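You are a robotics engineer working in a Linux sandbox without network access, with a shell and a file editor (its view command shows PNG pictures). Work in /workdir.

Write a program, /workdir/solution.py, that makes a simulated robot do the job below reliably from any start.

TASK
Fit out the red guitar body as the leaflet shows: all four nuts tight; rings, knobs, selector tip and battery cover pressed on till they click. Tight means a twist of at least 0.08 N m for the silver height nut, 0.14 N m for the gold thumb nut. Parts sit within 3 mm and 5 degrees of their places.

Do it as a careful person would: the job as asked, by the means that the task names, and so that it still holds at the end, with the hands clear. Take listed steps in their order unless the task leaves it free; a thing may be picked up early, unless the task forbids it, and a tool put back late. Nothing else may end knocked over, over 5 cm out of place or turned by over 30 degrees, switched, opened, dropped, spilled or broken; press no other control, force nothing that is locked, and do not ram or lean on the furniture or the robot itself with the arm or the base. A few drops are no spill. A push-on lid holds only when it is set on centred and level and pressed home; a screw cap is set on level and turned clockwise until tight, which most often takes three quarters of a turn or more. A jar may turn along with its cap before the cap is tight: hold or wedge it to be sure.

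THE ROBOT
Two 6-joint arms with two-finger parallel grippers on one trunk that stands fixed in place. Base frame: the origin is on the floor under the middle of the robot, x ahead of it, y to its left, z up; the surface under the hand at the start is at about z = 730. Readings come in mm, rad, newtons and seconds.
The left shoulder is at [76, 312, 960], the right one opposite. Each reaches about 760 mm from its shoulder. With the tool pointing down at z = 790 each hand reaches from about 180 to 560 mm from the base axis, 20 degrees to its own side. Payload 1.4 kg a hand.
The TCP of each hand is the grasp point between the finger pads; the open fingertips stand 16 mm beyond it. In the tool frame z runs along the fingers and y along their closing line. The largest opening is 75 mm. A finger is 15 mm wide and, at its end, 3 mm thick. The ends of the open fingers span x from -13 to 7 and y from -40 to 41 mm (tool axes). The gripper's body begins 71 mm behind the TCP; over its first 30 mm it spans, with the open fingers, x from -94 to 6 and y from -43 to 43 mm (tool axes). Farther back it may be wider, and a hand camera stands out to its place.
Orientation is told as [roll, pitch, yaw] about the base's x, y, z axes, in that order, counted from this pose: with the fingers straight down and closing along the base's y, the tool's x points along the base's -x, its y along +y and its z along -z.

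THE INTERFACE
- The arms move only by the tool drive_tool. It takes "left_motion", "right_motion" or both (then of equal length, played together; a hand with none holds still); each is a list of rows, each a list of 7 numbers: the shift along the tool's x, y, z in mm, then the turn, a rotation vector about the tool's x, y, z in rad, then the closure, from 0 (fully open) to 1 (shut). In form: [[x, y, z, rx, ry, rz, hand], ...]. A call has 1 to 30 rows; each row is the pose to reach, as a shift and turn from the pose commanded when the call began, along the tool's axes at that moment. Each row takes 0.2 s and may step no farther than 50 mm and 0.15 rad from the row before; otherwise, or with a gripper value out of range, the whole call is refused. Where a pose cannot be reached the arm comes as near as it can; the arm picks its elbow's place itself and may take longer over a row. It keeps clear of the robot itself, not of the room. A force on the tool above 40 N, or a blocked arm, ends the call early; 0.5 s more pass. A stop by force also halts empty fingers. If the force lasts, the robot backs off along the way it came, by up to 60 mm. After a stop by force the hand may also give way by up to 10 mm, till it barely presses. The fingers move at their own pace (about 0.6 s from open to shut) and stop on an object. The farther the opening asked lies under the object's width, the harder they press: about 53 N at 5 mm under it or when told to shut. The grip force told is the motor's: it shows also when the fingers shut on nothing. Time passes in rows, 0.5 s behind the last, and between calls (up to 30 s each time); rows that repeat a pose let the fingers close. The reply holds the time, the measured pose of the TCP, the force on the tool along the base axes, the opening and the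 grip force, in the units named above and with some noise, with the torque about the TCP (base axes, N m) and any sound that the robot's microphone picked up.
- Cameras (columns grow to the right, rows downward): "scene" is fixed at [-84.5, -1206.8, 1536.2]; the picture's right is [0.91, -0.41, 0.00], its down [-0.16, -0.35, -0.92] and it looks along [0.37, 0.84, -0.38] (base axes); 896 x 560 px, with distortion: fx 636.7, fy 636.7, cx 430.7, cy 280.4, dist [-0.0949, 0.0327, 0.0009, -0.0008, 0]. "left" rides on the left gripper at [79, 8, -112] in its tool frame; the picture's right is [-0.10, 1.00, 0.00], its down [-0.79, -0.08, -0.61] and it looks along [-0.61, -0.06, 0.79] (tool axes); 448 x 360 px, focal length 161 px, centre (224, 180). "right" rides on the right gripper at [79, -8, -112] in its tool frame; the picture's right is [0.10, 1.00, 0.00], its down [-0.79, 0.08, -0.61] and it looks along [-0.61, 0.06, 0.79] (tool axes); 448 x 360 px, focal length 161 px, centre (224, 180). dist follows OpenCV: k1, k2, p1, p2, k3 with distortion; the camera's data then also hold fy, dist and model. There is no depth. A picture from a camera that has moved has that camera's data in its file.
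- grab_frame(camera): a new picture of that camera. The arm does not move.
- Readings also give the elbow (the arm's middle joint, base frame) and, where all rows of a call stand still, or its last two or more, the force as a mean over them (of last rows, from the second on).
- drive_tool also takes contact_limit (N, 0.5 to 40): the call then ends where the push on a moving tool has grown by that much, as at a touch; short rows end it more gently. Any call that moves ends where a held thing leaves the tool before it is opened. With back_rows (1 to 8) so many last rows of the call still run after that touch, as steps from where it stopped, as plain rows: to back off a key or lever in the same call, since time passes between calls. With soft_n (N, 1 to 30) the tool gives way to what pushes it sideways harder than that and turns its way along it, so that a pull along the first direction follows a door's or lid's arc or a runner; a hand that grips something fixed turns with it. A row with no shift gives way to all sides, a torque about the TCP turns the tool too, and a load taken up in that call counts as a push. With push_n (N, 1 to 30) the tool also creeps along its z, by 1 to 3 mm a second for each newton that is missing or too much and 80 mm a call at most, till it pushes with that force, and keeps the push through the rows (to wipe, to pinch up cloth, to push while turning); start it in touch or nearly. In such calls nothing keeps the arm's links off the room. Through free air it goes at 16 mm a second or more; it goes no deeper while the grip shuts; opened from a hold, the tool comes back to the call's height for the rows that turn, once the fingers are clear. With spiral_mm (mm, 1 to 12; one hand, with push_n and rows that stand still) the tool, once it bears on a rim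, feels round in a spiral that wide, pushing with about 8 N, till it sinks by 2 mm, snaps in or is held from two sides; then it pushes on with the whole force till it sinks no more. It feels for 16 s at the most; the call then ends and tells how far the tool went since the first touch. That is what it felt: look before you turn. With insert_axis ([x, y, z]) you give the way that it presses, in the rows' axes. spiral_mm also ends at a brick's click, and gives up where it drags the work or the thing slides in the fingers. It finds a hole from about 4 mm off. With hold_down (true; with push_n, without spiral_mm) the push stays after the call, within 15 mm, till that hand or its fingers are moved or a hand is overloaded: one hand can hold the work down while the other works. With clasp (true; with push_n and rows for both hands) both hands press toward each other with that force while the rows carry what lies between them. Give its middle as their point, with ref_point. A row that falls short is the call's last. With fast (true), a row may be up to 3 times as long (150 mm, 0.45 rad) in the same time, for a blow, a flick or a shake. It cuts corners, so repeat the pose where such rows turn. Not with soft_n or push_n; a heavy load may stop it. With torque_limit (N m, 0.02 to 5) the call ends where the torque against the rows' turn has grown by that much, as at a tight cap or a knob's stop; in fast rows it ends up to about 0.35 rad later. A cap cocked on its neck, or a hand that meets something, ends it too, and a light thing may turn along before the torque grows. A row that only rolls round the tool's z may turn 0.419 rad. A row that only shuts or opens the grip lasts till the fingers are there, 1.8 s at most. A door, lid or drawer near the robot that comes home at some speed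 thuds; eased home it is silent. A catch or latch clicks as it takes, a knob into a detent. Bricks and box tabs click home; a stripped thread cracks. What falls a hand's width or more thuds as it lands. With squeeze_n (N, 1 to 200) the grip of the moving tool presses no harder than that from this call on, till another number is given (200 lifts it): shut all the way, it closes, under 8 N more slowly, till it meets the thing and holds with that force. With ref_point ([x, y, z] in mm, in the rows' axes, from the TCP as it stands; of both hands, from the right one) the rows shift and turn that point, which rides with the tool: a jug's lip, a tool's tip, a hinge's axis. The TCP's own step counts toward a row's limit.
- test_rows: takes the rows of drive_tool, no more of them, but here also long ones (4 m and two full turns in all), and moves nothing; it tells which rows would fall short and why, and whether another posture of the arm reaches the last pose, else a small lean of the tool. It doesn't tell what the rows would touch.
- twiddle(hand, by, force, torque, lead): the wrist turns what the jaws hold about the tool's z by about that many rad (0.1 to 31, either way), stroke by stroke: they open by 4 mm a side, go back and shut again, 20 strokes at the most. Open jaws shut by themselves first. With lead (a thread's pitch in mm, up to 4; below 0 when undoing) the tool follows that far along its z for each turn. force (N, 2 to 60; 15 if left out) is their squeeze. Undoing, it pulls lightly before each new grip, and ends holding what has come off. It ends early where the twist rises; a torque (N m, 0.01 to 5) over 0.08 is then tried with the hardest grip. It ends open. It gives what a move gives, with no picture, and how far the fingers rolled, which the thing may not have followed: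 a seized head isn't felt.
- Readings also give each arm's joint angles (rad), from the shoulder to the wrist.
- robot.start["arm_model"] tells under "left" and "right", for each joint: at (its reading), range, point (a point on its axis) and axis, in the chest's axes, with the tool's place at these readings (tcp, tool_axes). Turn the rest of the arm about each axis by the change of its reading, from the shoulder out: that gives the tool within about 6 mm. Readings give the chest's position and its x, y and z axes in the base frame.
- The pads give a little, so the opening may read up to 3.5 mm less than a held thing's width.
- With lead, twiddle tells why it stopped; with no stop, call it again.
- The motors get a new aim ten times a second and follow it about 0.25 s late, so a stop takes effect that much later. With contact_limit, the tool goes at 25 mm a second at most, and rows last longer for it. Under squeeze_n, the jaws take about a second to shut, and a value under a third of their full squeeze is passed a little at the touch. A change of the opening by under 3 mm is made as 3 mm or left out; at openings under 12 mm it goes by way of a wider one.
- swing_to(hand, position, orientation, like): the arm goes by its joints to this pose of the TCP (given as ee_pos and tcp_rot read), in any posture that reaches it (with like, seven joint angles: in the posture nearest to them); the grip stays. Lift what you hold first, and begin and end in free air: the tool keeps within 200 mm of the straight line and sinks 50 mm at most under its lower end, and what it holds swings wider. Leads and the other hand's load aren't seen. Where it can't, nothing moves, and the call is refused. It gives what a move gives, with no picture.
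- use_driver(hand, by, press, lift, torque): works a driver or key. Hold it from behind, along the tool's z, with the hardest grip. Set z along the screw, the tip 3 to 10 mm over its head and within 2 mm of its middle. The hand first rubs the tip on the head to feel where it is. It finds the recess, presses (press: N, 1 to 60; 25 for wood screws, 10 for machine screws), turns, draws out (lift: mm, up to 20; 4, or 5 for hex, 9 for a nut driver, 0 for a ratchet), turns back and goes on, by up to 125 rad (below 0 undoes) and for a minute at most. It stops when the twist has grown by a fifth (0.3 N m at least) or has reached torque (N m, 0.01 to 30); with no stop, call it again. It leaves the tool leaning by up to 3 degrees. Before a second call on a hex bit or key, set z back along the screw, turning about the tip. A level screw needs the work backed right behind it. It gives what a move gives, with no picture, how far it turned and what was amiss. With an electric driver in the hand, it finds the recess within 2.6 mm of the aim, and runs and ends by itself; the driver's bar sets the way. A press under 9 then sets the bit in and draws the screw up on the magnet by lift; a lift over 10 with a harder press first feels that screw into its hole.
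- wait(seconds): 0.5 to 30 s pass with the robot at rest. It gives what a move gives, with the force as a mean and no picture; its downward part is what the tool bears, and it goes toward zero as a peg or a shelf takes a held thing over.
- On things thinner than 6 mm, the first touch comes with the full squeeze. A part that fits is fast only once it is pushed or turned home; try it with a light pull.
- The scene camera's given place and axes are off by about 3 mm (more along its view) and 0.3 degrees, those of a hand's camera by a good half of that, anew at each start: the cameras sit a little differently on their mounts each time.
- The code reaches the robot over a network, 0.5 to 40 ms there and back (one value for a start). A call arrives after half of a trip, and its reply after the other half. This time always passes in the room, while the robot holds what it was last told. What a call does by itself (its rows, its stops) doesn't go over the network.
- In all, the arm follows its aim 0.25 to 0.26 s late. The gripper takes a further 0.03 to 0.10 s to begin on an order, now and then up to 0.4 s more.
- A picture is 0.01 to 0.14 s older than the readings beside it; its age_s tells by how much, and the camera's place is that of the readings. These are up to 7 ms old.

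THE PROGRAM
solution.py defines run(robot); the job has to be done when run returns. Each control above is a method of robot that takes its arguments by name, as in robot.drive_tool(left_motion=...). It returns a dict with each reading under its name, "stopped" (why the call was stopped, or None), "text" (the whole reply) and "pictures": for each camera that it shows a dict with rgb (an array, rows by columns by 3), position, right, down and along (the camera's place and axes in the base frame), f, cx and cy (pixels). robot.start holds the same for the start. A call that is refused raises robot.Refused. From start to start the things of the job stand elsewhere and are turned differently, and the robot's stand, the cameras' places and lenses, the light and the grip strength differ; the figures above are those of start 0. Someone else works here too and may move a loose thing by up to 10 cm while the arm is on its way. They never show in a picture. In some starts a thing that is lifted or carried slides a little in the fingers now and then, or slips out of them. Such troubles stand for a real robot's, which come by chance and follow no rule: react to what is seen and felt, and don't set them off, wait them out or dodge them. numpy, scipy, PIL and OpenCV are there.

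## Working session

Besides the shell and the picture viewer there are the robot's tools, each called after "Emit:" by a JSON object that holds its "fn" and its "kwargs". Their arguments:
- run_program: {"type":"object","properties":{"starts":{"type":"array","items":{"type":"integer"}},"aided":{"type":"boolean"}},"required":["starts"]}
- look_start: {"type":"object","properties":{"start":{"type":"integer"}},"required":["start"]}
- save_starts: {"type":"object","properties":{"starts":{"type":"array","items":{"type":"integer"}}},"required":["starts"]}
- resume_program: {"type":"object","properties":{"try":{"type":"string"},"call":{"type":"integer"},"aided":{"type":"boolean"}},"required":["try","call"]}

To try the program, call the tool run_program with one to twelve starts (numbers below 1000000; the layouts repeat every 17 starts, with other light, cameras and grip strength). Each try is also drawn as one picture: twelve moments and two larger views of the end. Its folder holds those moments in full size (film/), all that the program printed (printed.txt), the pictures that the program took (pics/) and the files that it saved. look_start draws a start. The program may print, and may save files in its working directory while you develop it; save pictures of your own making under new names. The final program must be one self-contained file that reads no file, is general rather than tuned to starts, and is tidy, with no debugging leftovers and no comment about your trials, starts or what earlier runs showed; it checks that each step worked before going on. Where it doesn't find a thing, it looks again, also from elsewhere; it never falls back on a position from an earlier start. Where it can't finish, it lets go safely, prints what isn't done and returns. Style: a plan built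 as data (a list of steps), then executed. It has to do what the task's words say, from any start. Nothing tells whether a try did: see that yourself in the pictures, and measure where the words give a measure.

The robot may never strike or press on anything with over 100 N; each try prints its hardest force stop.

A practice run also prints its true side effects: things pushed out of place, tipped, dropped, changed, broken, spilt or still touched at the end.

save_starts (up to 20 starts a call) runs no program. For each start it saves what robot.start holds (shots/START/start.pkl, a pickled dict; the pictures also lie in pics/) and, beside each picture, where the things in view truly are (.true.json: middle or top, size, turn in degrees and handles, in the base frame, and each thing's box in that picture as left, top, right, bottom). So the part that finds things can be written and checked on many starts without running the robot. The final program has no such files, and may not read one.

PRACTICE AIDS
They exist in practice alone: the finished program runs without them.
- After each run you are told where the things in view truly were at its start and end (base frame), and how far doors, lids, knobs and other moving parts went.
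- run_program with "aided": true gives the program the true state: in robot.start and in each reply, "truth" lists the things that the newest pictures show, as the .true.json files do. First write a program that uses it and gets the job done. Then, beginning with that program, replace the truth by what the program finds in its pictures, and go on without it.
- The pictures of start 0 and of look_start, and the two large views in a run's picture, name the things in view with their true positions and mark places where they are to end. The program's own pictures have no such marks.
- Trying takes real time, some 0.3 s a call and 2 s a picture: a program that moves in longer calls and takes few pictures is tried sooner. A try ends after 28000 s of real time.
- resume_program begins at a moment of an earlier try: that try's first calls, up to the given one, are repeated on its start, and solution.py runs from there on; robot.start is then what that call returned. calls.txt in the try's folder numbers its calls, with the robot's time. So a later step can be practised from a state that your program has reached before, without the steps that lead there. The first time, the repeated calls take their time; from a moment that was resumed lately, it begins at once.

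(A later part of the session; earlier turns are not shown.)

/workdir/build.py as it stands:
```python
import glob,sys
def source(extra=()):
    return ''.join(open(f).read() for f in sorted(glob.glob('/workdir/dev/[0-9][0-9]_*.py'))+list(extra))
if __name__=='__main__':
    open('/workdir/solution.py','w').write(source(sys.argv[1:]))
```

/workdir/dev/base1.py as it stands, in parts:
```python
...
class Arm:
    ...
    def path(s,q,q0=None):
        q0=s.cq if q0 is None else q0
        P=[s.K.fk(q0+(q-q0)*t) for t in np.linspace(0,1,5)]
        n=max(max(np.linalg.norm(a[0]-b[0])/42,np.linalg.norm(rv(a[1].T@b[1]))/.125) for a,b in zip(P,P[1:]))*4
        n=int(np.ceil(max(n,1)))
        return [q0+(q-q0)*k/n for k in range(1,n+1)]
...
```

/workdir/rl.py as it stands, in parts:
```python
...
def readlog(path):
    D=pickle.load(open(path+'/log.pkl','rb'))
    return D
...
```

```bash
cd /workdir && cat dev/30_fit.py dev/40_arm.py
```

```text
# ---------------------------------------------------------------- fitting shapes to pictures


class View:
    """A hand camera's picture, the camera's pose, and the things that hide parts of it."""

    def __init__(self, picture, pose, screens=()):
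        self.rgb = np.ascontiguousarray(picture["rgb"])
        self.pixels = self.rgb.astype(np.float32)
        self.f = picture["f"]
        self.centre = np.array([picture["cx"], picture["cy"]]) - 0.5
        self.size = np.array(self.rgb.shape[1::-1])
        self.pose, self.screens = pose, list(screens)

    @property
    def eye(self):
        return self.pose[:3, 3]

    def move(self, change):
        """Correct the camera's pose, and with it that of the hand."""
        self.pose, self.tool = change @ self.pose, change @ self.tool
        self.screens = [(shape, change @ T) for shape, T in self.screens]

    def project(self, points):
        local = (points - self.eye) @ self.pose[:3, :3]
        depth = np.maximum(local[..., 2], 1.0)
        return local[..., :2] / depth[..., None] * self.f + self.centre, depth

    def rays(self, uv):
        xy = (np.asarray(uv, float) - self.centre) / self.f
        return unit(np.concatenate([xy, np.ones_like(xy[..., :1])], -1) @ self.pose[:3, :3].T)

    def shows(self, points, margin=2, screens=()):
        uv, depth = self.project(points)
        ok = (depth > 20) & (uv > margin).all(1) & (uv < self.size - 1 - margin).all(1)
        for shape, T in [*self.screens, *screens]:
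            if ok.any():
                back = inv(T)
                ok[ok] = ~shape.blocks(apply(back, points[ok]), apply(back, self.eye))
        return ok


def sample(image, uv, how=cv2.INTER_LINEAR):
    uv = uv.astype(np.float32)
    return cv2.remap(image, uv[..., 0], uv[..., 1], how, borderMode=cv2.BORDER_REPLICATE)


def edge_evidence(view, pieces, T, reach, screens=()):
    """Look across each visible model edge for colour steps.

    pieces are (shape, pose in the model's frame). Gives the edge points, the derivative of
    their offset (px) by the model's twist, their weights, and the offsets and strengths
    of the three best steps at each.
    """
    rows = []
    for shape, local in pieces:
        pose = T @ local
        e = shape.seen_from(apply(inv(pose), view.eye))
        rows.append(np.c_[apply(pose, e[:, :3]), e[:, 3:6] @ pose[:3, :3].T, e[:, 13:]])
    e = np.vstack(rows)
    e = e[view.shows(e[:, :3], 2, screens)]
    if len(e) < 3:
        return None
    points = e[:, :3]
    uv, depth = view.project(points)
    along = view.project(points + 0.1 * e[:, 3:6])[0] - uv
    weight = e[:, 6] * np.minimum(np.linalg.norm(along, axis=1) * 10, 1.5)
    along = unit(along)
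    normal = np.c_[-along[:, 1], along[:, 0]]
    steps = np.arange(-reach - 1.5, reach + 1.6, 0.5)
    line = uv[:, None] + steps[:, None] * normal[:, None]
    profile = sum(sample(view.pixels, line + s * along[:, None], cv2.INTER_CUBIC)
                  for s in (-0.8, 0, 0.8)) / 3
    change = profile[:, 3:] - profile[:, :-3]
    steps = (steps[3:] + steps[:-3]) / 2
    size = np.where(e[:, 7:] > 0, np.maximum(change[..., 0], 0) * 1.5, np.linalg.norm(change, axis=2))
    before, middle, after = size[:, :-2], size[:, 1:-1], size[:, 2:]
    peak = np.where((middle > before) & (middle >= after), middle, 0)
    offset = steps[1:-1] + 0.25 * np.clip((after - before) / (2 * middle - before - after + 1e-3), -1, 1)
    near_best = cv2.dilate(size, np.ones((1, 11), np.uint8))[:, 1:-1]
    strength = peak ** 2 / (peak ** 2 + 18 ** 2) * np.minimum(1.6 * peak / (near_best + 1e-3), 1) ** 2
    best = np.argsort(-strength * np.exp(-0.5 * (offset / reach) ** 2), 1)[:, :3]
    pull = np.c_[normal * view.f, -((uv - view.centre) * normal).sum(1)] / depth[:, None]
    pull = pull @ view.pose[:3, :3].T
    slope = np.c_[pull, cross(points - T[:3, 3], pull)]
    return points, slope, weight, np.take_along_axis(offset, best, 1), np.take_along_axis(strength, best, 1)


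@dataclass
class Fit:
    pose: np.ndarray
    information: np.ndarray  # what the pictures alone tell of the pose
    score: float = 0.0  # the share of the visible edges that were found
    amount: float = 0.0  # how much edge was visible


def fit(views, pieces, start, cov, reaches=(5, 3, 2), prior=None, screens=()):
    """Move a model from its start pose until its edges lie on those of the pictures."""
    if isinstance(pieces, Shape):
        pieces = [(pieces, np.eye(4))]
    prior = start if prior is None else prior
    stiffness = np.linalg.inv(cov)
    result = Fit(start, np.zeros((6, 6)))
    for reach in reaches:
        found = [edge_evidence(view, pieces, result.pose, reach, screens) for view in views]
        found = [f for f in found if f is not None]
        if not found:
            break
        _, slope, weight, offset, strength = (np.concatenate(part) for part in zip(*found))
        home, step = twist_to(result.pose, prior), np.zeros(6)
        for sigma in np.geomspace(0.55 * reach, max(0.2 * reach, 0.6), 6):
            match = strength * np.exp(-0.5 * ((offset - (slope @ step)[:, None]) / sigma) ** 2)
            share = match / (match.sum(1, keepdims=True) + 0.1)
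            trust = weight / max(sigma, 0.8) ** 2
            information = slope.T @ (slope * (trust * share.sum(1))[:, None])
            wish = slope.T @ (trust * (share * offset).sum(1))
            step = np.linalg.solve(information + stiffness, wish + stiffness @ home)
        match = strength * np.exp(-0.5 * ((offset - (slope @ step)[:, None]) / 0.7) ** 2)
        result = Fit(nudge(result.pose, step), information, weight @ match.max(1) / weight.sum(), weight.sum())
    return result


# ---------------------------------------------------------------- the arms

JOINTS = [0, 1, 3, 4, 5, 6]  # the readings of the six real joints
FRICTION = np.array([6, 25, 15, 12, 9, 10]) * 1e-3  # how far each joint trails its command


def read_pose(reply, side):
    roll, pitch, yaw = reply[side + "_tcp_rot"]
    return frame(reply[side + "_ee_pos"], rot(yaw * Z) @ rot(pitch * Y) @ rot(roll * X) @ DOWN)


class Chain:
    """The kinematics of one arm: a turning shoulder, three joints in one plane, and a wrist."""

    def __init__(self, start, side):
        model = start["arm_model"][side]
        self.low, self.high = np.array(model["range"])[JOINTS].T
        self.points = np.array(model["point"])[JOINTS] + start["chest position"]
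        self.axes = unit(np.array(model["axis"])[JOINTS])
        self.tool = frame(np.add(model["tcp"], start["chest position"]), np.array(model["tool_axes"]).T)
        self.tool, axes, self.points = self.links(-np.array(model["at"])[JOINTS])
        self.axes, self.tool[:3, :3] = axes.round(), self.tool[:3, :3].round()
        self.mirror, self.shoulder = -self.axes[0, 2], self.points[0]
        self.points[:, 1] = self.shoulder[1]
        self.points[4] = self.points[5] = self.points[3] + Z * (self.points[4, 2] - self.points[3, 2])
        self.wrist = apply(inv(self.tool), self.points[4]) * [1, 0, 1]
        self.tool[:3, 3] = self.points[4] - self.tool[:3, :3] @ self.wrist

    def links(self, q):
        """The tool's pose, and each joint's axis and place."""
        R, t, axes, points = np.eye(3), np.zeros(3), [], []
        for axis, point, turn in zip(self.axes, self.points, q):
            axes.append(R @ axis)
            points.append(R @ point + t)
            R = R @ rot(axis * turn)
            t = points[-1] - R @ point
        return frame(t, R) @ self.tool, np.array(axes), np.array(points)

    def forward(self, q):
        return self.links(q)[0]

    def jacobian(self, q, origin=None):
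        T, axes, points = self.links(q)
        return np.vstack([cross(axes, (T[:3, 3] if origin is None else origin) - points).T, axes.T])

    def inverse(self, T):
        """The joint angles for one pose or many; NaN where it is too far or too near."""
        offset, upper, fore, hand = np.diff(self.points[:5], axis=0)
        wrist = T[..., :3, :3] @ self.wrist + T[..., :3, 3] - self.shoulder
        azimuth = np.arctan2(wrist[..., 1], wrist[..., 0])
        c, s = np.cos(azimuth)[..., None], np.sin(azimuth)[..., None]
        out, side, up = c * T[..., 0, :3] + s * T[..., 1, :3], c * T[..., 1, :3] - s * T[..., 0, :3], T[..., 2, :3]
        pitch = np.arctan2(out[..., 2], up[..., 2]) % (2 * np.pi)
        swing = np.arccos(np.clip(-self.mirror * side[..., 2], -1, 1))
        u = np.cos(pitch)[..., None] * out - np.sin(pitch)[..., None] * up
        roll = self.mirror * np.arctan2(u[..., 1], u[..., 0])
        r = np.hypot(wrist[..., 0], wrist[..., 1]) - offset[0] - hand[2] * np.sin(pitch)
        z = wrist[..., 2] - offset[2] - hand[2] * np.cos(pitch)
        a, b = np.linalg.norm(upper), np.linalg.norm(fore)
        cosine = (r * r + z * z - a * a - b * b) / (2 * a * b)
        bend = np.arccos(np.where(np.abs(cosine) <= 1, cosine, np.nan))
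        lift = np.arctan2(r, z) - np.arctan2(b * np.sin(bend), a + b * np.cos(bend))
        elbow = bend - np.arctan2(fore[0], fore[2])
        return np.stack([-self.mirror * azimuth, lift, elbow, pitch - lift - elbow, swing, roll], -1)

    def room(self, q):
        """How far (rad) these angles stay from the joints' limits and from a straight elbow."""
        low = np.maximum(self.low, [-1.3, -9, 0.55, -9, 0.5, -9])
        high = np.minimum(self.high, [1.3, 9, 9, 9, 2.6, 9])
        return np.nan_to_num(np.minimum(q - low, high - q), nan=-1).min(-1)

    def gravity(self, q):
        """Roughly the weight's torque (N m) about each joint."""
        T, axes, points = self.links(q)
        masses = [(1.3, points[2], 2), (1.0, points[3], 3), (0.9, apply(T, [-44, 0, -125]), 6)]
        return sum(-0.00981 * m * cross(axes, p - points)[:, 2] * (np.arange(6) < n) for m, p, n in masses)


def camera_pose(picture):
    axes = np.c_[picture["right"], picture["down"], picture["along"]]
    return frame(picture["position"], rot(rotvec(axes)))


class Geometry:
    """Where a hand and its camera truly are over the guitar body, given what the motors read.

    The unknowns are the pose of the robot's base, each joint's offset and sag, the first
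    joint's play and the tool's seat. They are learnt from sightings of the body and the board.
    """

    SPREAD = np.r_[0.01, [0.03] * 2, [0.05] * 3, 0.002, 0.002, 0.008, 0.01, 0.1, [0.3] * 3, [0.002] * 3]
    USUAL = np.r_[np.zeros(6), 0.001, 0, 0.01, 0.02, -0.5, np.zeros(6)]
    BASE_SPREAD = np.array([30, 30, 3, 0.01, 0.01, 0.1])

    def __init__(self, start, side):
        self.chain = Chain(start, side)
        self.mount = inv(read_pose(start, side)) @ camera_pose(start["pictures"][side])
        self.reset(frame([0, 0, BODY_Z]))

    def reset(self, body):
        """Start anew from a rough pose of the body in the base frame."""
        self.body, self.rough, self.errors, self.sightings = body, body, self.USUAL.copy(), []
        self.cov = np.diag(np.r_[self.BASE_SPREAD, self.SPREAD] ** 2)

    def basis(self, q, lag=0.0):
        return np.c_[np.eye(6), np.diag(self.chain.gravity(q))[:, 1:5], np.eye(6)[:, 0] * lag]

    def seat(self):
        return frame(self.errors[11:14], rot(self.errors[14:]))

    def tool(self, q, lag=0.0):
        return inv(self.body) @ self.chain.forward(q + self.basis(q, lag) @ self.errors[:11]) @ self.seat()

    def rough_joints(self, goals):
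        """About the readings for each of these tool poses."""
        return self.chain.inverse(self.body @ goals) - self.errors[:6]

    def joints(self, goal):
        """The readings at which the tool is truly at the goal."""
        q = self.chain.inverse(self.body @ goal @ inv(self.seat()))
        return q - self.basis(q - self.errors[:6]) @ self.errors[:11] if np.isfinite(q).all() else q

    def slope(self, q, lag, origin):
        """How the unknowns shift and turn a frame at this origin that rides with the hand."""
        basis, T = self.basis(q, lag), self.tool(q, lag)
        back = np.kron(np.eye(2), self.body[:3, :3].T)
        joints = back @ self.chain.jacobian(q + basis @ self.errors[:11], apply(self.body, origin))
        seat = carry(T[:3, 3], origin) @ np.kron(np.eye(2), T[:3, :3])
        wobble = joints * [8e-4, 8e-4, 8e-4, 2e-3, 2e-3, 2e-3]
        return np.c_[-carry(np.zeros(3), origin) @ back, joints @ basis, seat], wobble @ wobble.T + spread(0.2, 5e-4)

    def doubt(self, q, lag, origin=np.zeros(3)):
        """The covariance of where the hand's camera sees a frame at the origin."""
        J, noise = self.slope(q, lag, origin)
        return J @ self.cov @ J.T + noise

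    def learn(self, q, lag, camera, result):
        """Take in a fit of the body to a picture that was taken to be from this camera pose."""
        noise = self.slope(q, lag, np.zeros(3))[1]
        weight = result.information @ np.linalg.inv(np.eye(6) + noise @ result.information)
        self.sightings.append((q, lag, inv(camera) @ result.pose, weight))
        stiffness = np.r_[self.BASE_SPREAD, self.SPREAD] ** -2
        for _ in range(2):
            A = np.diag(stiffness)
            b = stiffness * np.r_[twist_to(self.body, self.rough), self.USUAL - self.errors]
            for q, lag, seen, weight in self.sightings:
                miss = twist_to(np.eye(4), self.tool(q, lag) @ self.mount @ seen)
                J = self.slope(q, lag, np.zeros(3))[0]
                weight = weight / max(1, miss @ weight @ miss / 12) ** 0.5
                A, b = A + J.T @ weight @ J, b - J.T @ weight @ miss
            self.cov = np.linalg.inv(A)
            step = self.cov @ b
            self.body, self.errors = nudge(self.body, step[:6]), self.errors + step[6:]

    def fit_mount(self, pictures, width):
        """Find the camera's place on the hand from the outline of the open fingers."""
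        pieces = [(shape.outline_only(), T) for shape, T in hand_pieces(width)[:2]]
        views = [View(picture, self.mount) for picture in pictures]
        result = fit(views, pieces, np.eye(4), spread(1.7, 0.002), (7, 5, 3, 2))
        if result.score > 0.5:
            self.mount = inv(result.pose) @ self.mount
```

```bash
cd /workdir && cat dev/45_hand.py dev/50_body.py; cat exp/rec.py exp/cal.py exp/glide.py
```

```text
# ---------------------------------------------------------------- driving a hand

FULL_OPENING = 75.0
SAFE_Z = 62.0  # over the body's top face, nothing of the job stands this high
PARKED = np.array([-0.75, 0.05, 1.75, 1.35, 1.57, 0.0])
SHAKE = FRICTION * [1, 1, -1, 1, 1, 1]
HAND_CORNERS = np.array([[x, y, z] for x, z in ((7, 16), (-6, 16), (-94, -71), (100, -100)) for y in (-40, 40)], float)


class Trouble(Exception):
    """A step did not go as it should."""


class Hand:
    """One arm with its gripper and camera. Poses are the true ones, in the guitar body's frame."""

    def __init__(self, robot, side):
        self.robot, self.side = robot, side
        self.geometry = Geometry(robot.start, side)
        self.chain, self.given_mount = self.geometry.chain, self.geometry.mount
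        self.opening, self.load = FULL_OPENING, None
        self.take(robot.start)
        self.aim = self.q

    def take(self, reply):
        self.reply = reply
        self.q = self.chain.inverse(read_pose(reply, self.side))
        self.width = reply[self.side + "_width"]

    @property
    def lag(self):
        return float(np.clip(self.aim[0] - self.q[0], -0.008, 0.008))

    @property
    def pose(self):
        return self.geometry.tool(self.q, self.lag)

    def joints(self, goal):
        q = self.geometry.joints(goal)
        if self.chain.room(q) < -0.03:
            raise Trouble("out of reach")
        return q

    def play(self, path, **options):
        """Run through these joint angles, one a row. False if the robot stopped on the way."""
        closure = 1 - self.opening / FULL_OPENING
        for i in range(0, len(path), 24):
            back = inv(self.chain.forward(self.aim))
            steps = [back @ self.chain.forward(q) for q in path[i:i + 24]]
            rows = [[*T[:3, 3].tolist(), *rotvec(T[:3, :3]).tolist(), closure] for T in steps]
            self.take(self.robot.drive_tool(**{self.side + "_motion": rows}, **options))
            self.aim = path[i + len(rows) - 1]
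            if self.reply["stopped"] or "out of reach" in self.reply["text"]:
                self.relax()
                return False
        return True

    def relax(self):
        """Command the pose that the hand is in, so that it presses on nothing."""
        self.aim, side = self.q, self.side
        with contextlib.suppress(self.robot.Refused):
            self.take(self.robot.swing_to(hand=side, position=self.reply[side + "_ee_pos"],
                                          orientation=self.reply[side + "_tcp_rot"],
                                          like=self.reply[side + "_joint angles"]))

    def grip(self, opening, **options):
        self.opening = float(np.clip(opening, 0, FULL_OPENING))
        return self.play([self.aim], **options)

    def paced(self, path, step=40.0, turn=0.11):
        """Rows along a path of joint angles from the present aim, with a gentle start and end."""
        path = np.array([self.aim, *path])
        poses = [self.chain.forward(q) for q in path]
        moves = np.array([twist_to(a, b) for a, b in zip(poses, poses[1:])])
        cost = np.maximum(np.linalg.norm(moves[:, :3], axis=1) / step, np.linalg.norm(moves[:, 3:], axis=1) / turn)
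        done = np.r_[0, np.cumsum(cost + 1e-6)]
        n = int(np.ceil(done[-1])) + 1
        share = np.cumsum(np.minimum(np.minimum(np.arange(n) + 0.5, n - 0.5 - np.arange(n)), 1))
        return list(np.array([np.interp(share / share[-1] * done[-1], done, column) for column in path.T]).T)

    def line(self, start, goal, n=6):
        twist = twist_to(start, goal)
        return [self.joints(nudge(start, twist * t)) for t in np.linspace(0, 1, n + 1)[1:]]

    def lowest(self, T):
        points = HAND_CORNERS if self.load is None else np.vstack([HAND_CORNERS, apply(self.load[1], self.load[0].corners)])
        return apply(T, points)[:, 2].min()

    def travel(self, goal, rest=2):
        """Go through free air, high over the work; the goal is a pose or joint angles."""
        end = goal if goal.ndim == 1 else self.joints(goal)
        poses = [self.geometry.tool(q) for q in np.linspace(self.aim, end, 13)]
        floor = SAFE_Z if np.linalg.norm(twist_to(poses[0], poses[-1]) * [1, 1, 0, 60, 60, 60]) > 30 else -np.inf
        path = [self.geometry.joints(raised(T, max(0, floor - self.lowest(T)))) for T in poses]
        path = [q for q in path if self.chain.room(q) > -0.05]
        if not self.play(self.paced(path + [end]) + [end] * rest):
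            raise Trouble("the arm met something on its way")

    def settle(self, goal, size=1.4):
        """Shake the joints through their friction, so that the hand comes to rest on the goal."""
        q = self.joints(goal)
        swings = np.repeat(np.linspace(size, 0.7, 8) * (-1) ** np.arange(8), 2)
        if not self.play(self.paced([q])[:-1] + [q + s * SHAKE for s in swings] + [q]):
            raise Trouble("the hand met something")

    def look(self):
        picture = self.robot.grab_frame(camera=self.side)["pictures"][self.side]
        self.q = self.chain.inverse(camera_pose(picture) @ inv(self.given_mount))
        T = self.pose
        view = View(picture, T @ self.geometry.mount, [(shape, T @ local) for shape, local in hand_pieces(self.width)])
        view.picture, view.tool, view.q, view.lag = picture, T, self.q, self.lag
        return view

    def gaze(self, target, distance, tilt, turn=0.0, lean=0.0):
        """The tool pose from which the camera sees the target clear of the fingers."""
        out = target - apply(inv(self.geometry.body), self.chain.shoulder)
        R = rot(np.arctan2(out[1], out[0]) * Z) @ rot(lean * X) @ rot(-tilt * Y) @ rot(turn * Z) @ DOWN
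        return frame(target - R @ (self.geometry.mount[:3, 3] + distance * unit(np.array([-0.17, 0, 1]))), R)

    def reachable_gaze(self, target, distance, tilt=0.0, turn=0.0, lean=0.0):
        """The gaze nearest to the one asked that the arm can take, or None."""
        for more in (0, 0.15, -0.15, 0.3, -0.3, 0.45, 0.6, 0.75):
            for farther in (0, 30, 60):
                T = self.gaze(target, distance + farther, tilt + more, turn, lean)
                if self.chain.room(self.geometry.rough_joints(T)) > 0.08 and self.lowest(T) > SAFE_Z:
                    return T
        return None


# ---------------------------------------------------------------- finding the guitar body


def spot_body(view):
    """The pose of the red body's outline in a picture, in the frame of the camera's pose."""
    cell, half = 4.0, 52
    rgb = view.pixels
    red = np.where((rgb[..., 0] > 1.7 * rgb[..., 1:].max(2)) & (rgb[..., 0] > 45), 1, -1).astype(np.float32)
    xs, ys = np.meshgrid(np.arange(50, 1000, cell), np.arange(-550, 550, cell))
    ground = np.stack([xs, ys, np.full_like(xs, BODY_Z)], -1)
    plan = sample(red, view.project(ground)[0]) * view.shows(ground.reshape(-1, 3)).reshape(xs.shape)
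    best = (0, None)
    for yaw in np.arange(72) * np.pi / 36:
        outline = (OUTLINE @ rot(yaw * Z)[:2, :2].T / cell + half).round().astype(np.int32)
        stencil = cv2.polylines(np.zeros((2 * half + 1,) * 2, np.float32), [outline], True, -1, 9)
        match = cv2.matchTemplate(plan.astype(np.float32), cv2.fillPoly(stencil, [outline], 1), cv2.TM_CCORR)
        _, score, _, (i, j) = cv2.minMaxLoc(match)
        if score / np.abs(stencil).sum() > best[0]:
            best = (score / np.abs(stencil).sum(), frame(ground[j + half, i + half], rot(yaw * Z)))
    return best[1] if best[0] > 0.3 else None


def learn_from(hand, view, marks):
    """Fit the body's marks to a picture, let the arm learn from it, and put the view right."""
    geometry = hand.geometry
    cov = geometry.doubt(view.q, view.lag)
    starts = [np.eye(4)]
    if not geometry.sightings:
        starts = [frame([x, y, 0], rot(yaw * Z)) for x in (-12, 0, 12) for y in (-12, 0, 12) for yaw in (-0.07, 0, 0.07)]
    reaches = (8, 6, 4, 3, 2) if len(geometry.sightings) < 6 else (4, 3, 2)
    result = max((fit([view], marks, T, cov, reaches, np.eye(4)) for T in starts), key=lambda r: r.score * r.amount)
    if result.score < 0.55 or result.amount < (20 if geometry.sightings else 90):
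        return False
    geometry.learn(view.q, view.lag, view.pose, result)
    view.move(geometry.tool(view.q, view.lag) @ inv(view.tool))
    view.move(inv(fit([view], marks, np.eye(4), geometry.doubt(view.q, view.lag), (3, 2)).pose))
    return True


def find_body(hand, marks):
    """Look for the body from one place after another, until its pockets are made out."""
    geometry, views = hand.geometry, []
    for x, y, distance in ((510, 0, 330), (510, 0, 260), (500, 150, 330), (500, -150, 330), (400, 0, 380), (620, 0, 380)):
        geometry.reset(frame([0, 0, BODY_Z]))
        goal = hand.reachable_gaze(np.array([x, y, 0.0]), distance, 0.3)
        if goal is None:
            continue
        hand.travel(goal, 4)
        view = hand.look()
        view.move(geometry.body)
        body = spot_body(view)
        if body is not None:
            geometry.reset(body)
            hand.travel(hand.reachable_gaze(np.array([-20.0, 0, 0]), 240, 0.3), 4)
            if learn_from(hand, hand.look(), marks):
                return
    raise Trouble("the guitar body was not found")


import pickle, time, traceback
LOG = []
np.set_printoptions(suppress=True, precision=1, linewidth=200)
class Rec:
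    "records every call"
    def __init__(s, robot):
        s.r, s.start, s.Refused, s.n, s.truth, s.t = robot, robot.start, robot.Refused, 0, robot.start.get('truth'), 0
    def __getattr__(s, name):
        def call(**kw):
            rep = getattr(s.r, name)(**kw); s.n += 1; s.t = rep.get('t', s.t)
            if rep.get('truth'): s.truth = rep['truth']
            keep = dict(rep)
            if keep.get('pictures'): keep['pictures'] = {c: {**p, 'rgb': cv2.imencode('.png', np.ascontiguousarray(p['rgb']), [cv2.IMWRITE_PNG_COMPRESSION, 1])[1]} for c, p in keep['pictures'].items()}
            LOG.append(dict(n=s.n, call=name, args=kw, reply=keep))
            return rep
        return call
def note(**kw): LOG.append(dict(call='note', **kw))
def dump(robot, hands):
    pickle.dump(dict(log=LOG, start=robot.start, geo={h.side: {k: v for k, v in h.geometry.__dict__.items() if k != 'chain'} for h in hands}), open('log.pkl', 'wb'))
MARKS = [(s, np.eye(4)) for s in (*POCKETS.values(), BOARD_EDGE)]
def snap(hand, tag):
    v = hand.look(); ok = learn_from(hand, v, MARKS)
    note(tag=tag, side=hand.side, q=v.q, lag=v.lag, width=hand.width, pose=v.pose, tool=v.tool, ok=ok)
    return v
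def calibrate(hand):
    hand.relax()
    hand.geometry.fit_mount([hand.robot.start['pictures'][hand.side]], 75.)
    find_body(hand, MARKS)
    views = []
    for x, y, d, tilt, turn, lean in ((-30, 0, 230, .3, .9, 0), (-60, 0, 210, .1, 1.5, .3), (0, -30, 210, .6, .4, -.3), (-40, 0, 200, 0, -.5, .3), (-30, 0, 220, .4, -1.4, -.1), (-60, -20, 190, .7, -.3, .1)):
        T = hand.reachable_gaze(np.array([x, y, 0.]), d, tilt, turn, lean)
        if T is not None:
            hand.travel(T, 4); views.append(snap(hand, 'cal'))
    return views
def run(robot):
    robot = Rec(robot); hands = [Hand(robot, s) for s in ('left', 'right')]; rng = np.random.default_rng(1); h, o = hands
    try:
        for hand in sorted(hands, key=lambda h: h.q[0]): hand.travel(PARKED, 0)
        calibrate(h); g = h.geometry
        for x, y in ((-220, -140), (-400, -140)):
            h.travel(h.reachable_gaze(np.array([x, y, -36.]), 250, .1), 4); snap(h, 'survey')
        def tool(p, tilt, turn):
            out = p - apply(inv(g.body), h.chain.shoulder)
            return frame(p, rot(np.arctan2(out[1], out[0]) * Z) @ rot(turn * Z) @ rot(-tilt * Y) @ DOWN)
        for rep in range(7):
            while True:
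                T = tool(np.array([rng.uniform(-350, 0), rng.uniform(-150, 60), 80.]), rng.uniform(0, .6), rng.uniform(-1.3, 1.3))
                if .08 < h.chain.room(g.rough_joints(raised(T, 20))) and h.chain.room(g.rough_joints(T)) > .08: break
            h.travel(raised(T, 20), 0)
            for mode in ('ff', 'd1.0', 'd1.25', 's1.3', 'ffd'):
                A = nudge(raised(T, 20), np.r_[rng.uniform(-2, 2, 2), 0, 0, 0, 0]); h.settle(A); trim = h.aim - h.q
                note(tag='g', mode='settle', err=twist_to(A, h.pose), trim=trim, z=0)
                for B in (raised(A, -5), raised(A, -20)):
                    q0, q1 = h.q, h.joints(B)
                    if mode == 'ff': path = [q + FRICTION * np.clip((q1 - q0) / .002, -1, 1) for q in np.linspace(q0, q1, 5)[1:]]; path += path[-1:] * 2
                    if mode == 'ffd':
                        path = [q + FRICTION * np.clip((q1 - q0) / .002, -1, 1) for q in np.linspace(q0, q1, 5)[1:]]
                        path += [q1 + s * SHAKE for s in np.repeat([1.1, -1., .9, -.8], 2)] + [q1]
                    if mode[0] == 'd':
                        a = float(mode[1:]); amp = np.repeat(np.array([a, -a, a, -a, (2 * a + .7) / 3, -(a + 1.4) / 3]), 2)
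                        path = [q0 + (q1 - q0) * min(1, (i + 1) / 7) + s * SHAKE for i, s in enumerate(amp)] + [q1]
                    if mode[0] == 's':
                        amp = np.r_[[2.] * 6, 1.8, 1.6, 1.4, 1.2] * (-1) ** np.arange(10)
                        path = [q0 + (q1 - q0) * min(1, (i + 1) / 5) + s * SHAKE for i, s in enumerate(amp)] + [q1]
                    h.play([q + trim for q in path]); note(tag='g', mode=mode, err=twist_to(B, h.pose), z=A[2, 3] - B[2, 3], dq=h.q - q1)
        # touch the body with the fingertips, then with the camera
        for p, tilt, turn, w in (((-20, -62, 0), 0.25, 0, 0), ((-20, -62, 0), .6, 0, 0), ((10, 60, 0), .95, -.3, 0), ((10, 60, 0), 1.1, -.3, 0)):
            T = tool(np.array(p, float), tilt, turn); h.opening = w
            T = raised(T, 15 - apply(T, np.array([[7, 0, 16], [105, 8, -95.]]))[:, 2].min())
            h.travel(T); h.settle(T); trim = h.aim - h.q; q1 = h.joints(raised(T, -4)); ff = trim + FRICTION * np.sign(q1 - h.q); zs = []
            for k in range(1, 13):
                h.play([h.joints(raised(T, -3 * k)) + ff]); P = h.pose
                zs.append((round(apply(P, [7, 0, 16])[2], 1), round(apply(P, [79, 8, -112])[2], 1), h.reply['left_ft_force'][2]))
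            print(tilt, ' '.join('%g/%g/%g' % z for z in zs)); h.look()
            h.travel(raised(T, 20))
        h.opening = 30.
        h.travel(g.chain.inverse(frame([380, 130, 900], DOWN)))
        o.travel(o.chain.inverse(frame([380, -170, 960], rot(1.2 * X) @ rot(np.pi / 2 * Z) @ DOWN))); o.look()
        o.travel(o.chain.inverse(frame([330, -150, 920], rot(1.2 * X) @ rot(-np.pi / 2 * Z) @ DOWN))); o.look()
    except Exception:
        traceback.print_exc()
    dump(robot, hands)
```

```bash
cd /workdir && cat lib.py tools.py rl.py exp/survey.py truthlist.py; cat > tmp/ag.py <<'E'
import sys; sys.path.insert(0,'/workdir')
from rl import *
import numpy as np, collections
np.set_printoptions(suppress=True, precision=2, linewidth=200)
for s in (9,16):
    d=readlog(f'runs/011_start{s}/log.pkl')
    L=d['log'] if isinstance(d,dict) else d
    G=collections.defaultdict(list)
    for e in L:
        if e.get('tag')=='g': G[(e['mode'],round(e['z']))].append(e)
    print('start',s)
    for k,v in G.items():
        E=np.array([e['err'] for e in v])*[1,1,1,57.3,57.3,57.3]
        print(k,len(v),'mean',E.mean(0),'sd',E.std(0),'lat rms',np.sqrt((E[:,:2]**2).sum(1).mean()).round(2))
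    T=np.array([e['trim'] for e in G[('settle',0)]])*1e3
    print('trim',T.mean(0),T.std(0))
E
python3 tmp/ag.py
```

```text
import build,pickle,inspect,time,glob,sys
exec(compile(build.source(),'<lib>','exec'))
from tools import montage
from scipy.spatial import cKDTree
np.set_printoptions(suppress=True,precision=2,linewidth=200)
def campose(pic): return frame(pic['position'],rot(rotvec(np.c_[pic['right'],pic['down'],pic['along']])))
def defaults(f): return {k:v.default for k,v in inspect.signature(f).parameters.items() if isinstance(v.default,float)}
def aspieces(p): return [(p,np.eye(4))] if isinstance(p,Shape) else p
def refine(make,params,groups,its=4,sd=2.,reach=2,verbose=True,fixed=()):
    "groups: dicts views,pose,cov,prior,screens,arg"
    P=dict(params); keys=[k for k in P if k not in fixed]
    for it in range(its):
        A=np.eye(len(keys))/sd**2; b=np.array([(params[k]-P[k]) for k in keys])/sd**2; sc=[]; cache={}
        for g in groups:
            arg=g.get('arg',())
            if arg not in cache:
                base=aspieces(make(*arg,**P)); pts=lambda pc:np.vstack([apply(T,s.edges[:,:3]) for s,T in pc]); p0=pts(base); D=[]
                for k in keys:
                    p1=pts(aspieces(make(*arg,**{**P,k:P[k]+.01}))); d=(p1[cKDTree(p1).query(p0)[1]]-p0)/.01; d[np.linalg.norm(d,axis=1)>6]=0; D.append(d)
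                cache[arg]=(base,cKDTree(p0),np.stack(D,-1))
            base,tree,D=cache[arg]
            r=fit(g['views'],base,g['pose'],g['cov'],(3,2),g['prior'],g.get('screens',())); g['pose']=r.pose; g['score']=r.score; sc.append(r.score)
            ev=[e for e in (edge_evidence(v,base,r.pose,reach,g.get('screens',())) for v in g['views']) if e is not None]
            if not ev or r.score<g.get('least',.15): continue
            pt,sl,w,off,st=(np.concatenate(x) for x in zip(*ev))
            J=np.einsum('ni,nik->nk',sl[:,:3]@r.pose[:3,:3],D[tree.query(apply(inv(r.pose),pt))[1]])
            m=st*np.exp(-.5*(off/(.5*reach))**2); sh=m/(m.sum(1,keepdims=True)+.1); W=w*sh.sum(1); y=w*(sh*off).sum(1)
            S=np.linalg.inv(g['cov']); App=sl.T@(sl*W[:,None])+S; Apk=sl.T@(J*W[:,None]); bp=sl.T@y+S@twist_to(r.pose,g['prior'])
            K=np.linalg.solve(App,Apk); A+=J.T@(J*W[:,None])-Apk.T@K; b+=J.T@y-K.T@bp
        d=np.linalg.solve(A,b)
        for k,x in zip(keys,d): P[k]+=float(x)
    if verbose: print('score %.3f'%np.mean(sc),', '.join('%s=%.1f'%(k,P[k]) for k in keys),'| last step %.2f'%np.abs(d).max())
    return P
def draw(view,pieces,T,im=None,s=3,col=(0,255,0),screens=()):
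    if im is None: im=cv2.resize(view.rgb[...,::-1],None,fx=s,fy=s,interpolation=cv2.INTER_CUBIC)
    for sh,L in aspieces(pieces):
        e=sh.seen_from(apply(inv(T@L),view.eye)); p=apply(T@L,e[:,:3]); p=p[view.shows(p,2,screens)]
        for u in (view.project(p)[0]+.5)*s-.5: cv2.circle(im,(int(u[0]*16),int(u[1]*16)),10,col,-1,cv2.LINE_AA,4)
    return im
def cut(im,view,p,r,s=3,out=None):
    u=(view.project(np.array(p,float))[0]+.5)*s
    o=cv2.getRectSubPix(im,(int(2*r*s),)*2,(float(u[0]),float(u[1])))[::-1,::-1].copy()
    return cv2.resize(o,(out,out),interpolation=cv2.INTER_AREA) if out else o
import cv2, numpy as np, json, pickle, glob
def montage(files, cols, out, scale=1.0, crop=None):
    ims=[]
    for f in files:
        im=cv2.imread(f) if isinstance(f,str) else f
        if crop: im=im[crop[1]:crop[3],crop[0]:crop[2]]
        if scale!=1: im=cv2.resize(im,None,fx=scale,fy=scale,interpolation=cv2.INTER_CUBIC if scale>1 else cv2.INTER_AREA)
        ims.append(im)
    h=max(i.shape[0] for i in ims); w=max(i.shape[1] for i in ims)
    rows=(len(ims)+cols-1)//cols
    M=np.zeros((rows*h,cols*w,3),np.uint8)
    for k,i in enumerate(ims):
        r,c=divmod(k,cols); M[r*h:r*h+i.shape[0],c*w:c*w+i.shape[1]]=i
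    cv2.imwrite(out,M)
def proj(pic,X):
    X=np.atleast_2d(X)-pic['position']; z=X@pic['along']
    return np.stack([pic['cx']+pic['f']*(X@pic['right'])/z,pic['cy']+pic['f']*(X@pic['down'])/z],-1)
def crop(rgb,uv,r,scale,flip=True):
    M=np.array([[scale,0,(r-uv[0])*scale],[0,scale,(r-uv[1])*scale]],float)
    o=cv2.warpAffine(np.ascontiguousarray(rgb[...,::-1]),M,(int(2*r*scale),)*2,flags=cv2.INTER_CUBIC)
    return o[::-1,::-1].copy() if flip else o
def rect(pic,O,ex,ey,x0,x1,y0,y1,s,interp=cv2.INTER_CUBIC):
    "picture on the plane O+x*ex+y*ey; x right, y up"
    xs=np.arange(x0,x1,1/s); ys=np.arange(y1,y0,-1/s)
    X,Y=np.meshgrid(xs,ys); P=np.array(O)+X[...,None]*np.array(ex)+Y[...,None]*np.array(ey)
    uv=proj(pic,P.reshape(-1,3)).reshape(*X.shape,2).astype(np.float32)-0.5
    return cv2.remap(np.ascontiguousarray(pic['rgb'][...,::-1]),uv[...,0],uv[...,1],interp)
def grid(im,x0,x1,y0,y1,s,step=20):
    for x in range(int(np.ceil(x0/step))*step,x1,step):
        u=int((x-x0)*s); cv2.line(im,(u,0),(u,8),(255,255,0),1); cv2.putText(im,str(x),(u-10,20),0,.35,(255,255,0),1)
        for y in range(int(np.ceil(y0/step))*step,y1,step): cv2.circle(im,(u,int((y1-y)*s)),1,(255,255,0),-1)
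    for y in range(int(np.ceil(y0/step))*step,y1,step):
        v=int((y1-y)*s); cv2.putText(im,str(y),(2,v+4),0,.35,(255,255,0),1)
    return im
"read run logs"
from lib import *
def readlog(path):
    D=pickle.load(open(path+'/log.pkl','rb'))
    return D
def picture(e):
    p=dict(next(iter(e['reply']['pictures'].values()))); p['rgb']=cv2.imdecode(p['rgb'],1); return p
def run(robot):
    robot = Rec(robot); hands = [Hand(robot, s) for s in ('left', 'right')]; rng = np.random.default_rng()
    try:
        for hand in sorted(hands, key=lambda h: h.q[0]): hand.travel(PARKED, 0)
        for hand in hands:
            calibrate(hand); g = hand.geometry; m = -hand.chain.mirror
            print(hand.side, g.body[:3, 3], np.degrees(rotvec(g.body[:3, :3])), len(g.sightings))
            for x, y in ((0, -190), (220, -140), (400, -140), (420, 90), (240, 90)):
                T = hand.reachable_gaze(np.array([m * x, y, -36.]), 250, .1)
                if T is not None:
                    hand.travel(T, 4); snap(hand, 'survey')
            back = inv(frame([*g.body[:2, 3], 778], g.body[:3, :3]))
            seen = {}
            for e in LOG:
                for t in (e.get('reply') or {}).get('truth') or []: seen[(t['name'], tuple(np.round(np.array(t['centre']) / 8)))] = t
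            ts = [t for t in seen.values() if 'size' in t and max(t['size']) < 110 and 'plug' not in t['name'] and t['centre'][1] * hand.chain.mirror > -60]
            ts.sort(key=lambda t: -abs(t['centre'][1]))
            for t in ts:
                p = apply(back, t['centre']); p[2] = t['centre'][2] - 778
                for k in range(2):
                    for tries in range(40):
                        turn = rng.uniform(-1.5, 1.5); tilt = rng.uniform(-.1, .1) if k == 0 and tries < 15 else rng.uniform(0, .7)
                        out = p - apply(inv(g.body), hand.chain.shoulder)
                        R = rot(np.arctan2(out[1], out[0]) * Z) @ rot(turn * Z) @ rot(-tilt * Y) @ DOWN
                        T = frame(p + [*rng.uniform(-15, 15, 2), rng.uniform(45, 70) if k == 0 else rng.uniform(70, 130)], R)
                        if hand.chain.room(g.rough_joints(T)) > .08 and hand.lowest(T) > (-5 if p[0] ** 2 > 260 ** 2 else 25) and apply(T, HAND_CORNERS)[:, 1].max() < (400 if abs(p[0]) > 330 else 200): break
                    else:
                        T = hand.reachable_gaze(p, rng.uniform(170, 230), .3, rng.uniform(-.5, .5))
                    if T is not None:
                        hand.opening = 75. if k else float(rng.uniform(25, 75))
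                        hand.travel(T, 4); snap(hand, 'part')
            hand.opening = 75.
            hand.travel(PARKED)
    except Exception:
        traceback.print_exc()
    dump(robot, hands)
import json,glob,sys
from collections import defaultdict
by=defaultdict(list)
keys=set()
for i in range(17):
    seen={}
    for c in ['scene','left','right']:
        for t in json.load(open(f'shots/{i}/pics/000_{c}.true.json'))['things']:
            seen[(t['name'],tuple(t.get('centre',t.get('top'))))]=t
            keys|=set(t)
    for (n,c),t in seen.items(): by[n].append((i,t))
print(keys)
for n,l in by.items():
    print(n, l[0][1]['size'])
    print('   ', ' | '.join('%d:(%d,%d,%d) y%d%s'%(i,*t['centre'],t['yaw'],(' T%d'%t['tilt']) if t['tilt'] else '') for i,t in l))Traceback (most recent call last):
  File "/workdir/tmp/ag.py", line 6, in <module>
    d=readlog(f'runs/011_start{s}/log.pkl')
  File "/workdir/rl.py", line 4, in readlog
    D=pickle.load(open(path+'/log.pkl','rb'))
                  ~~~~^^^^^^^^^^^^^^^^^^^^^^
NotADirectoryError: [Errno 20] Not a directory: 'runs/011_start9/log.pkl/log.pkl'
```

```bash
cd /workdir && sed -i "s#/log.pkl')#')#" tmp/ag.py && python3 tmp/ag.py
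```

```text
start 9
('settle', 0) 35 mean [-0.29 -0.84 -2.06 -0.27  0.09 -0.  ] sd [0.79 0.61 0.9  0.15 0.1  0.08] lat rms 1.34
('ff', 5) 7 mean [-0.05 -0.26 -1.25 -0.26  0.03 -0.07] sd [0.79 0.64 1.57 0.31 0.21 0.31] lat rms 1.05
('ff', 20) 7 mean [-0.42 -0.51 -1.45 -0.25  0.12  0.02] sd [0.94 0.63 1.69 0.37 0.16 0.1 ] lat rms 1.31
('d1.0', 5) 7 mean [-0.53 -0.39  0.   -0.14  0.03  0.04] sd [0.54 0.7  1.03 0.12 0.03 0.16] lat rms 1.1
('d1.0', 20) 7 mean [-0.38 -0.38  0.89 -0.04  0.02  0.02] sd [0.59 1.26 2.16 0.38 0.07 0.06] lat rms 1.49
('d1.25', 5) 7 mean [-0.43 -0.49 -0.15 -0.06 -0.04  0.04] sd [0.86 0.56 0.55 0.11 0.08 0.09] lat rms 1.21
('d1.25', 20) 7 mean [-0.56 -0.51  0.26 -0.05 -0.02  0.03] sd [0.65 0.98 1.14 0.26 0.1  0.11] lat rms 1.4
('s1.3', 5) 7 mean [-0.5  -0.62 -0.24 -0.14  0.07  0.05] sd [0.58 0.6  1.41 0.16 0.11 0.12] lat rms 1.15
('s1.3', 20) 7 mean [-0.04 -0.58  1.77  0.05  0.04  0.07] sd [0.25 0.52 1.55 0.18 0.03 0.1 ] lat rms 0.82
('ffd', 5) 7 mean [-0.1  -0.43 -0.36 -0.12  0.02  0.01] sd [0.54 0.65 1.1  0.15 0.06 0.09] lat rms 0.95
('ffd', 20) 7 mean [-0.18 -0.28  0.08 -0.12  0.01  0.01] sd [0.47 0.55 1.03 0.19 0.06 0.12] lat rms 0.8
trim [-0.03 -3.07 -3.23  1.17 -0.73  0.2 ] [1.21 2.21 3.21 2.32 1.49 1.66]
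start 16
('settle', 0) 35 mean [-0.95 -0.8  -1.95 -0.3   0.19  0.06] sd [0.9  0.79 1.25 0.16 0.11 0.11] lat rms 1.72
('ff', 5) 7 mean [-0.3  -0.65 -1.73 -0.36  0.16  0.04] sd [0.2  0.44 1.56 0.19 0.14 0.08] lat rms 0.86
('ff', 20) 7 mean [-0.31 -0.25 -0.85 -0.32  0.13  0.06] sd [1.15 1.66 3.78 0.41 0.23 0.06] lat rms 2.06
('d1.0', 5) 7 mean [-0.    0.56 -0.83 -0.1   0.02  0.07] sd [1.21 0.81 1.74 0.16 0.15 0.14] lat rms 1.56
('d1.0', 20) 7 mean [ 0.43  0.23  0.25 -0.01 -0.03  0.02] sd [0.94 0.78 1.97 0.11 0.17 0.1 ] lat rms 1.32
('d1.25', 5) 7 mean [-0.14 -0.21 -0.56 -0.08  0.01 -0.05] sd [0.78 1.27 1.96 0.2  0.17 0.12] lat rms 1.51
('d1.25', 20) 7 mean [-0.13 -0.34  0.19 -0.06 -0.01 -0.12] sd [0.83 0.92 1.63 0.25 0.18 0.12] lat rms 1.3
('s1.3', 5) 7 mean [-0.04  0.71  0.54  0.04  0.01  0.1 ] sd [0.71 0.93 1.36 0.15 0.12 0.09] lat rms 1.37
('s1.3', 20) 7 mean [-0.38  0.84  1.12  0.09 -0.02  0.18] sd [0.69 0.87 1.51 0.1  0.12 0.12] lat rms 1.45
('ffd', 5) 7 mean [-0.25  0.26  0.04  0.05  0.    0.08] sd [0.8  0.84 1.59 0.19 0.16 0.06] lat rms 1.22
('ffd', 20) 7 mean [-0.17  0.38  0.49  0.06  0.01  0.03] sd [0.35 1.1  1.62 0.15 0.13 0.06] lat rms 1.23
trim [ 0.61 -2.65 -3.51  0.19 -0.24 -0.02] [1.66 2.96 4.95 3.34 1.85 1.64]
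```

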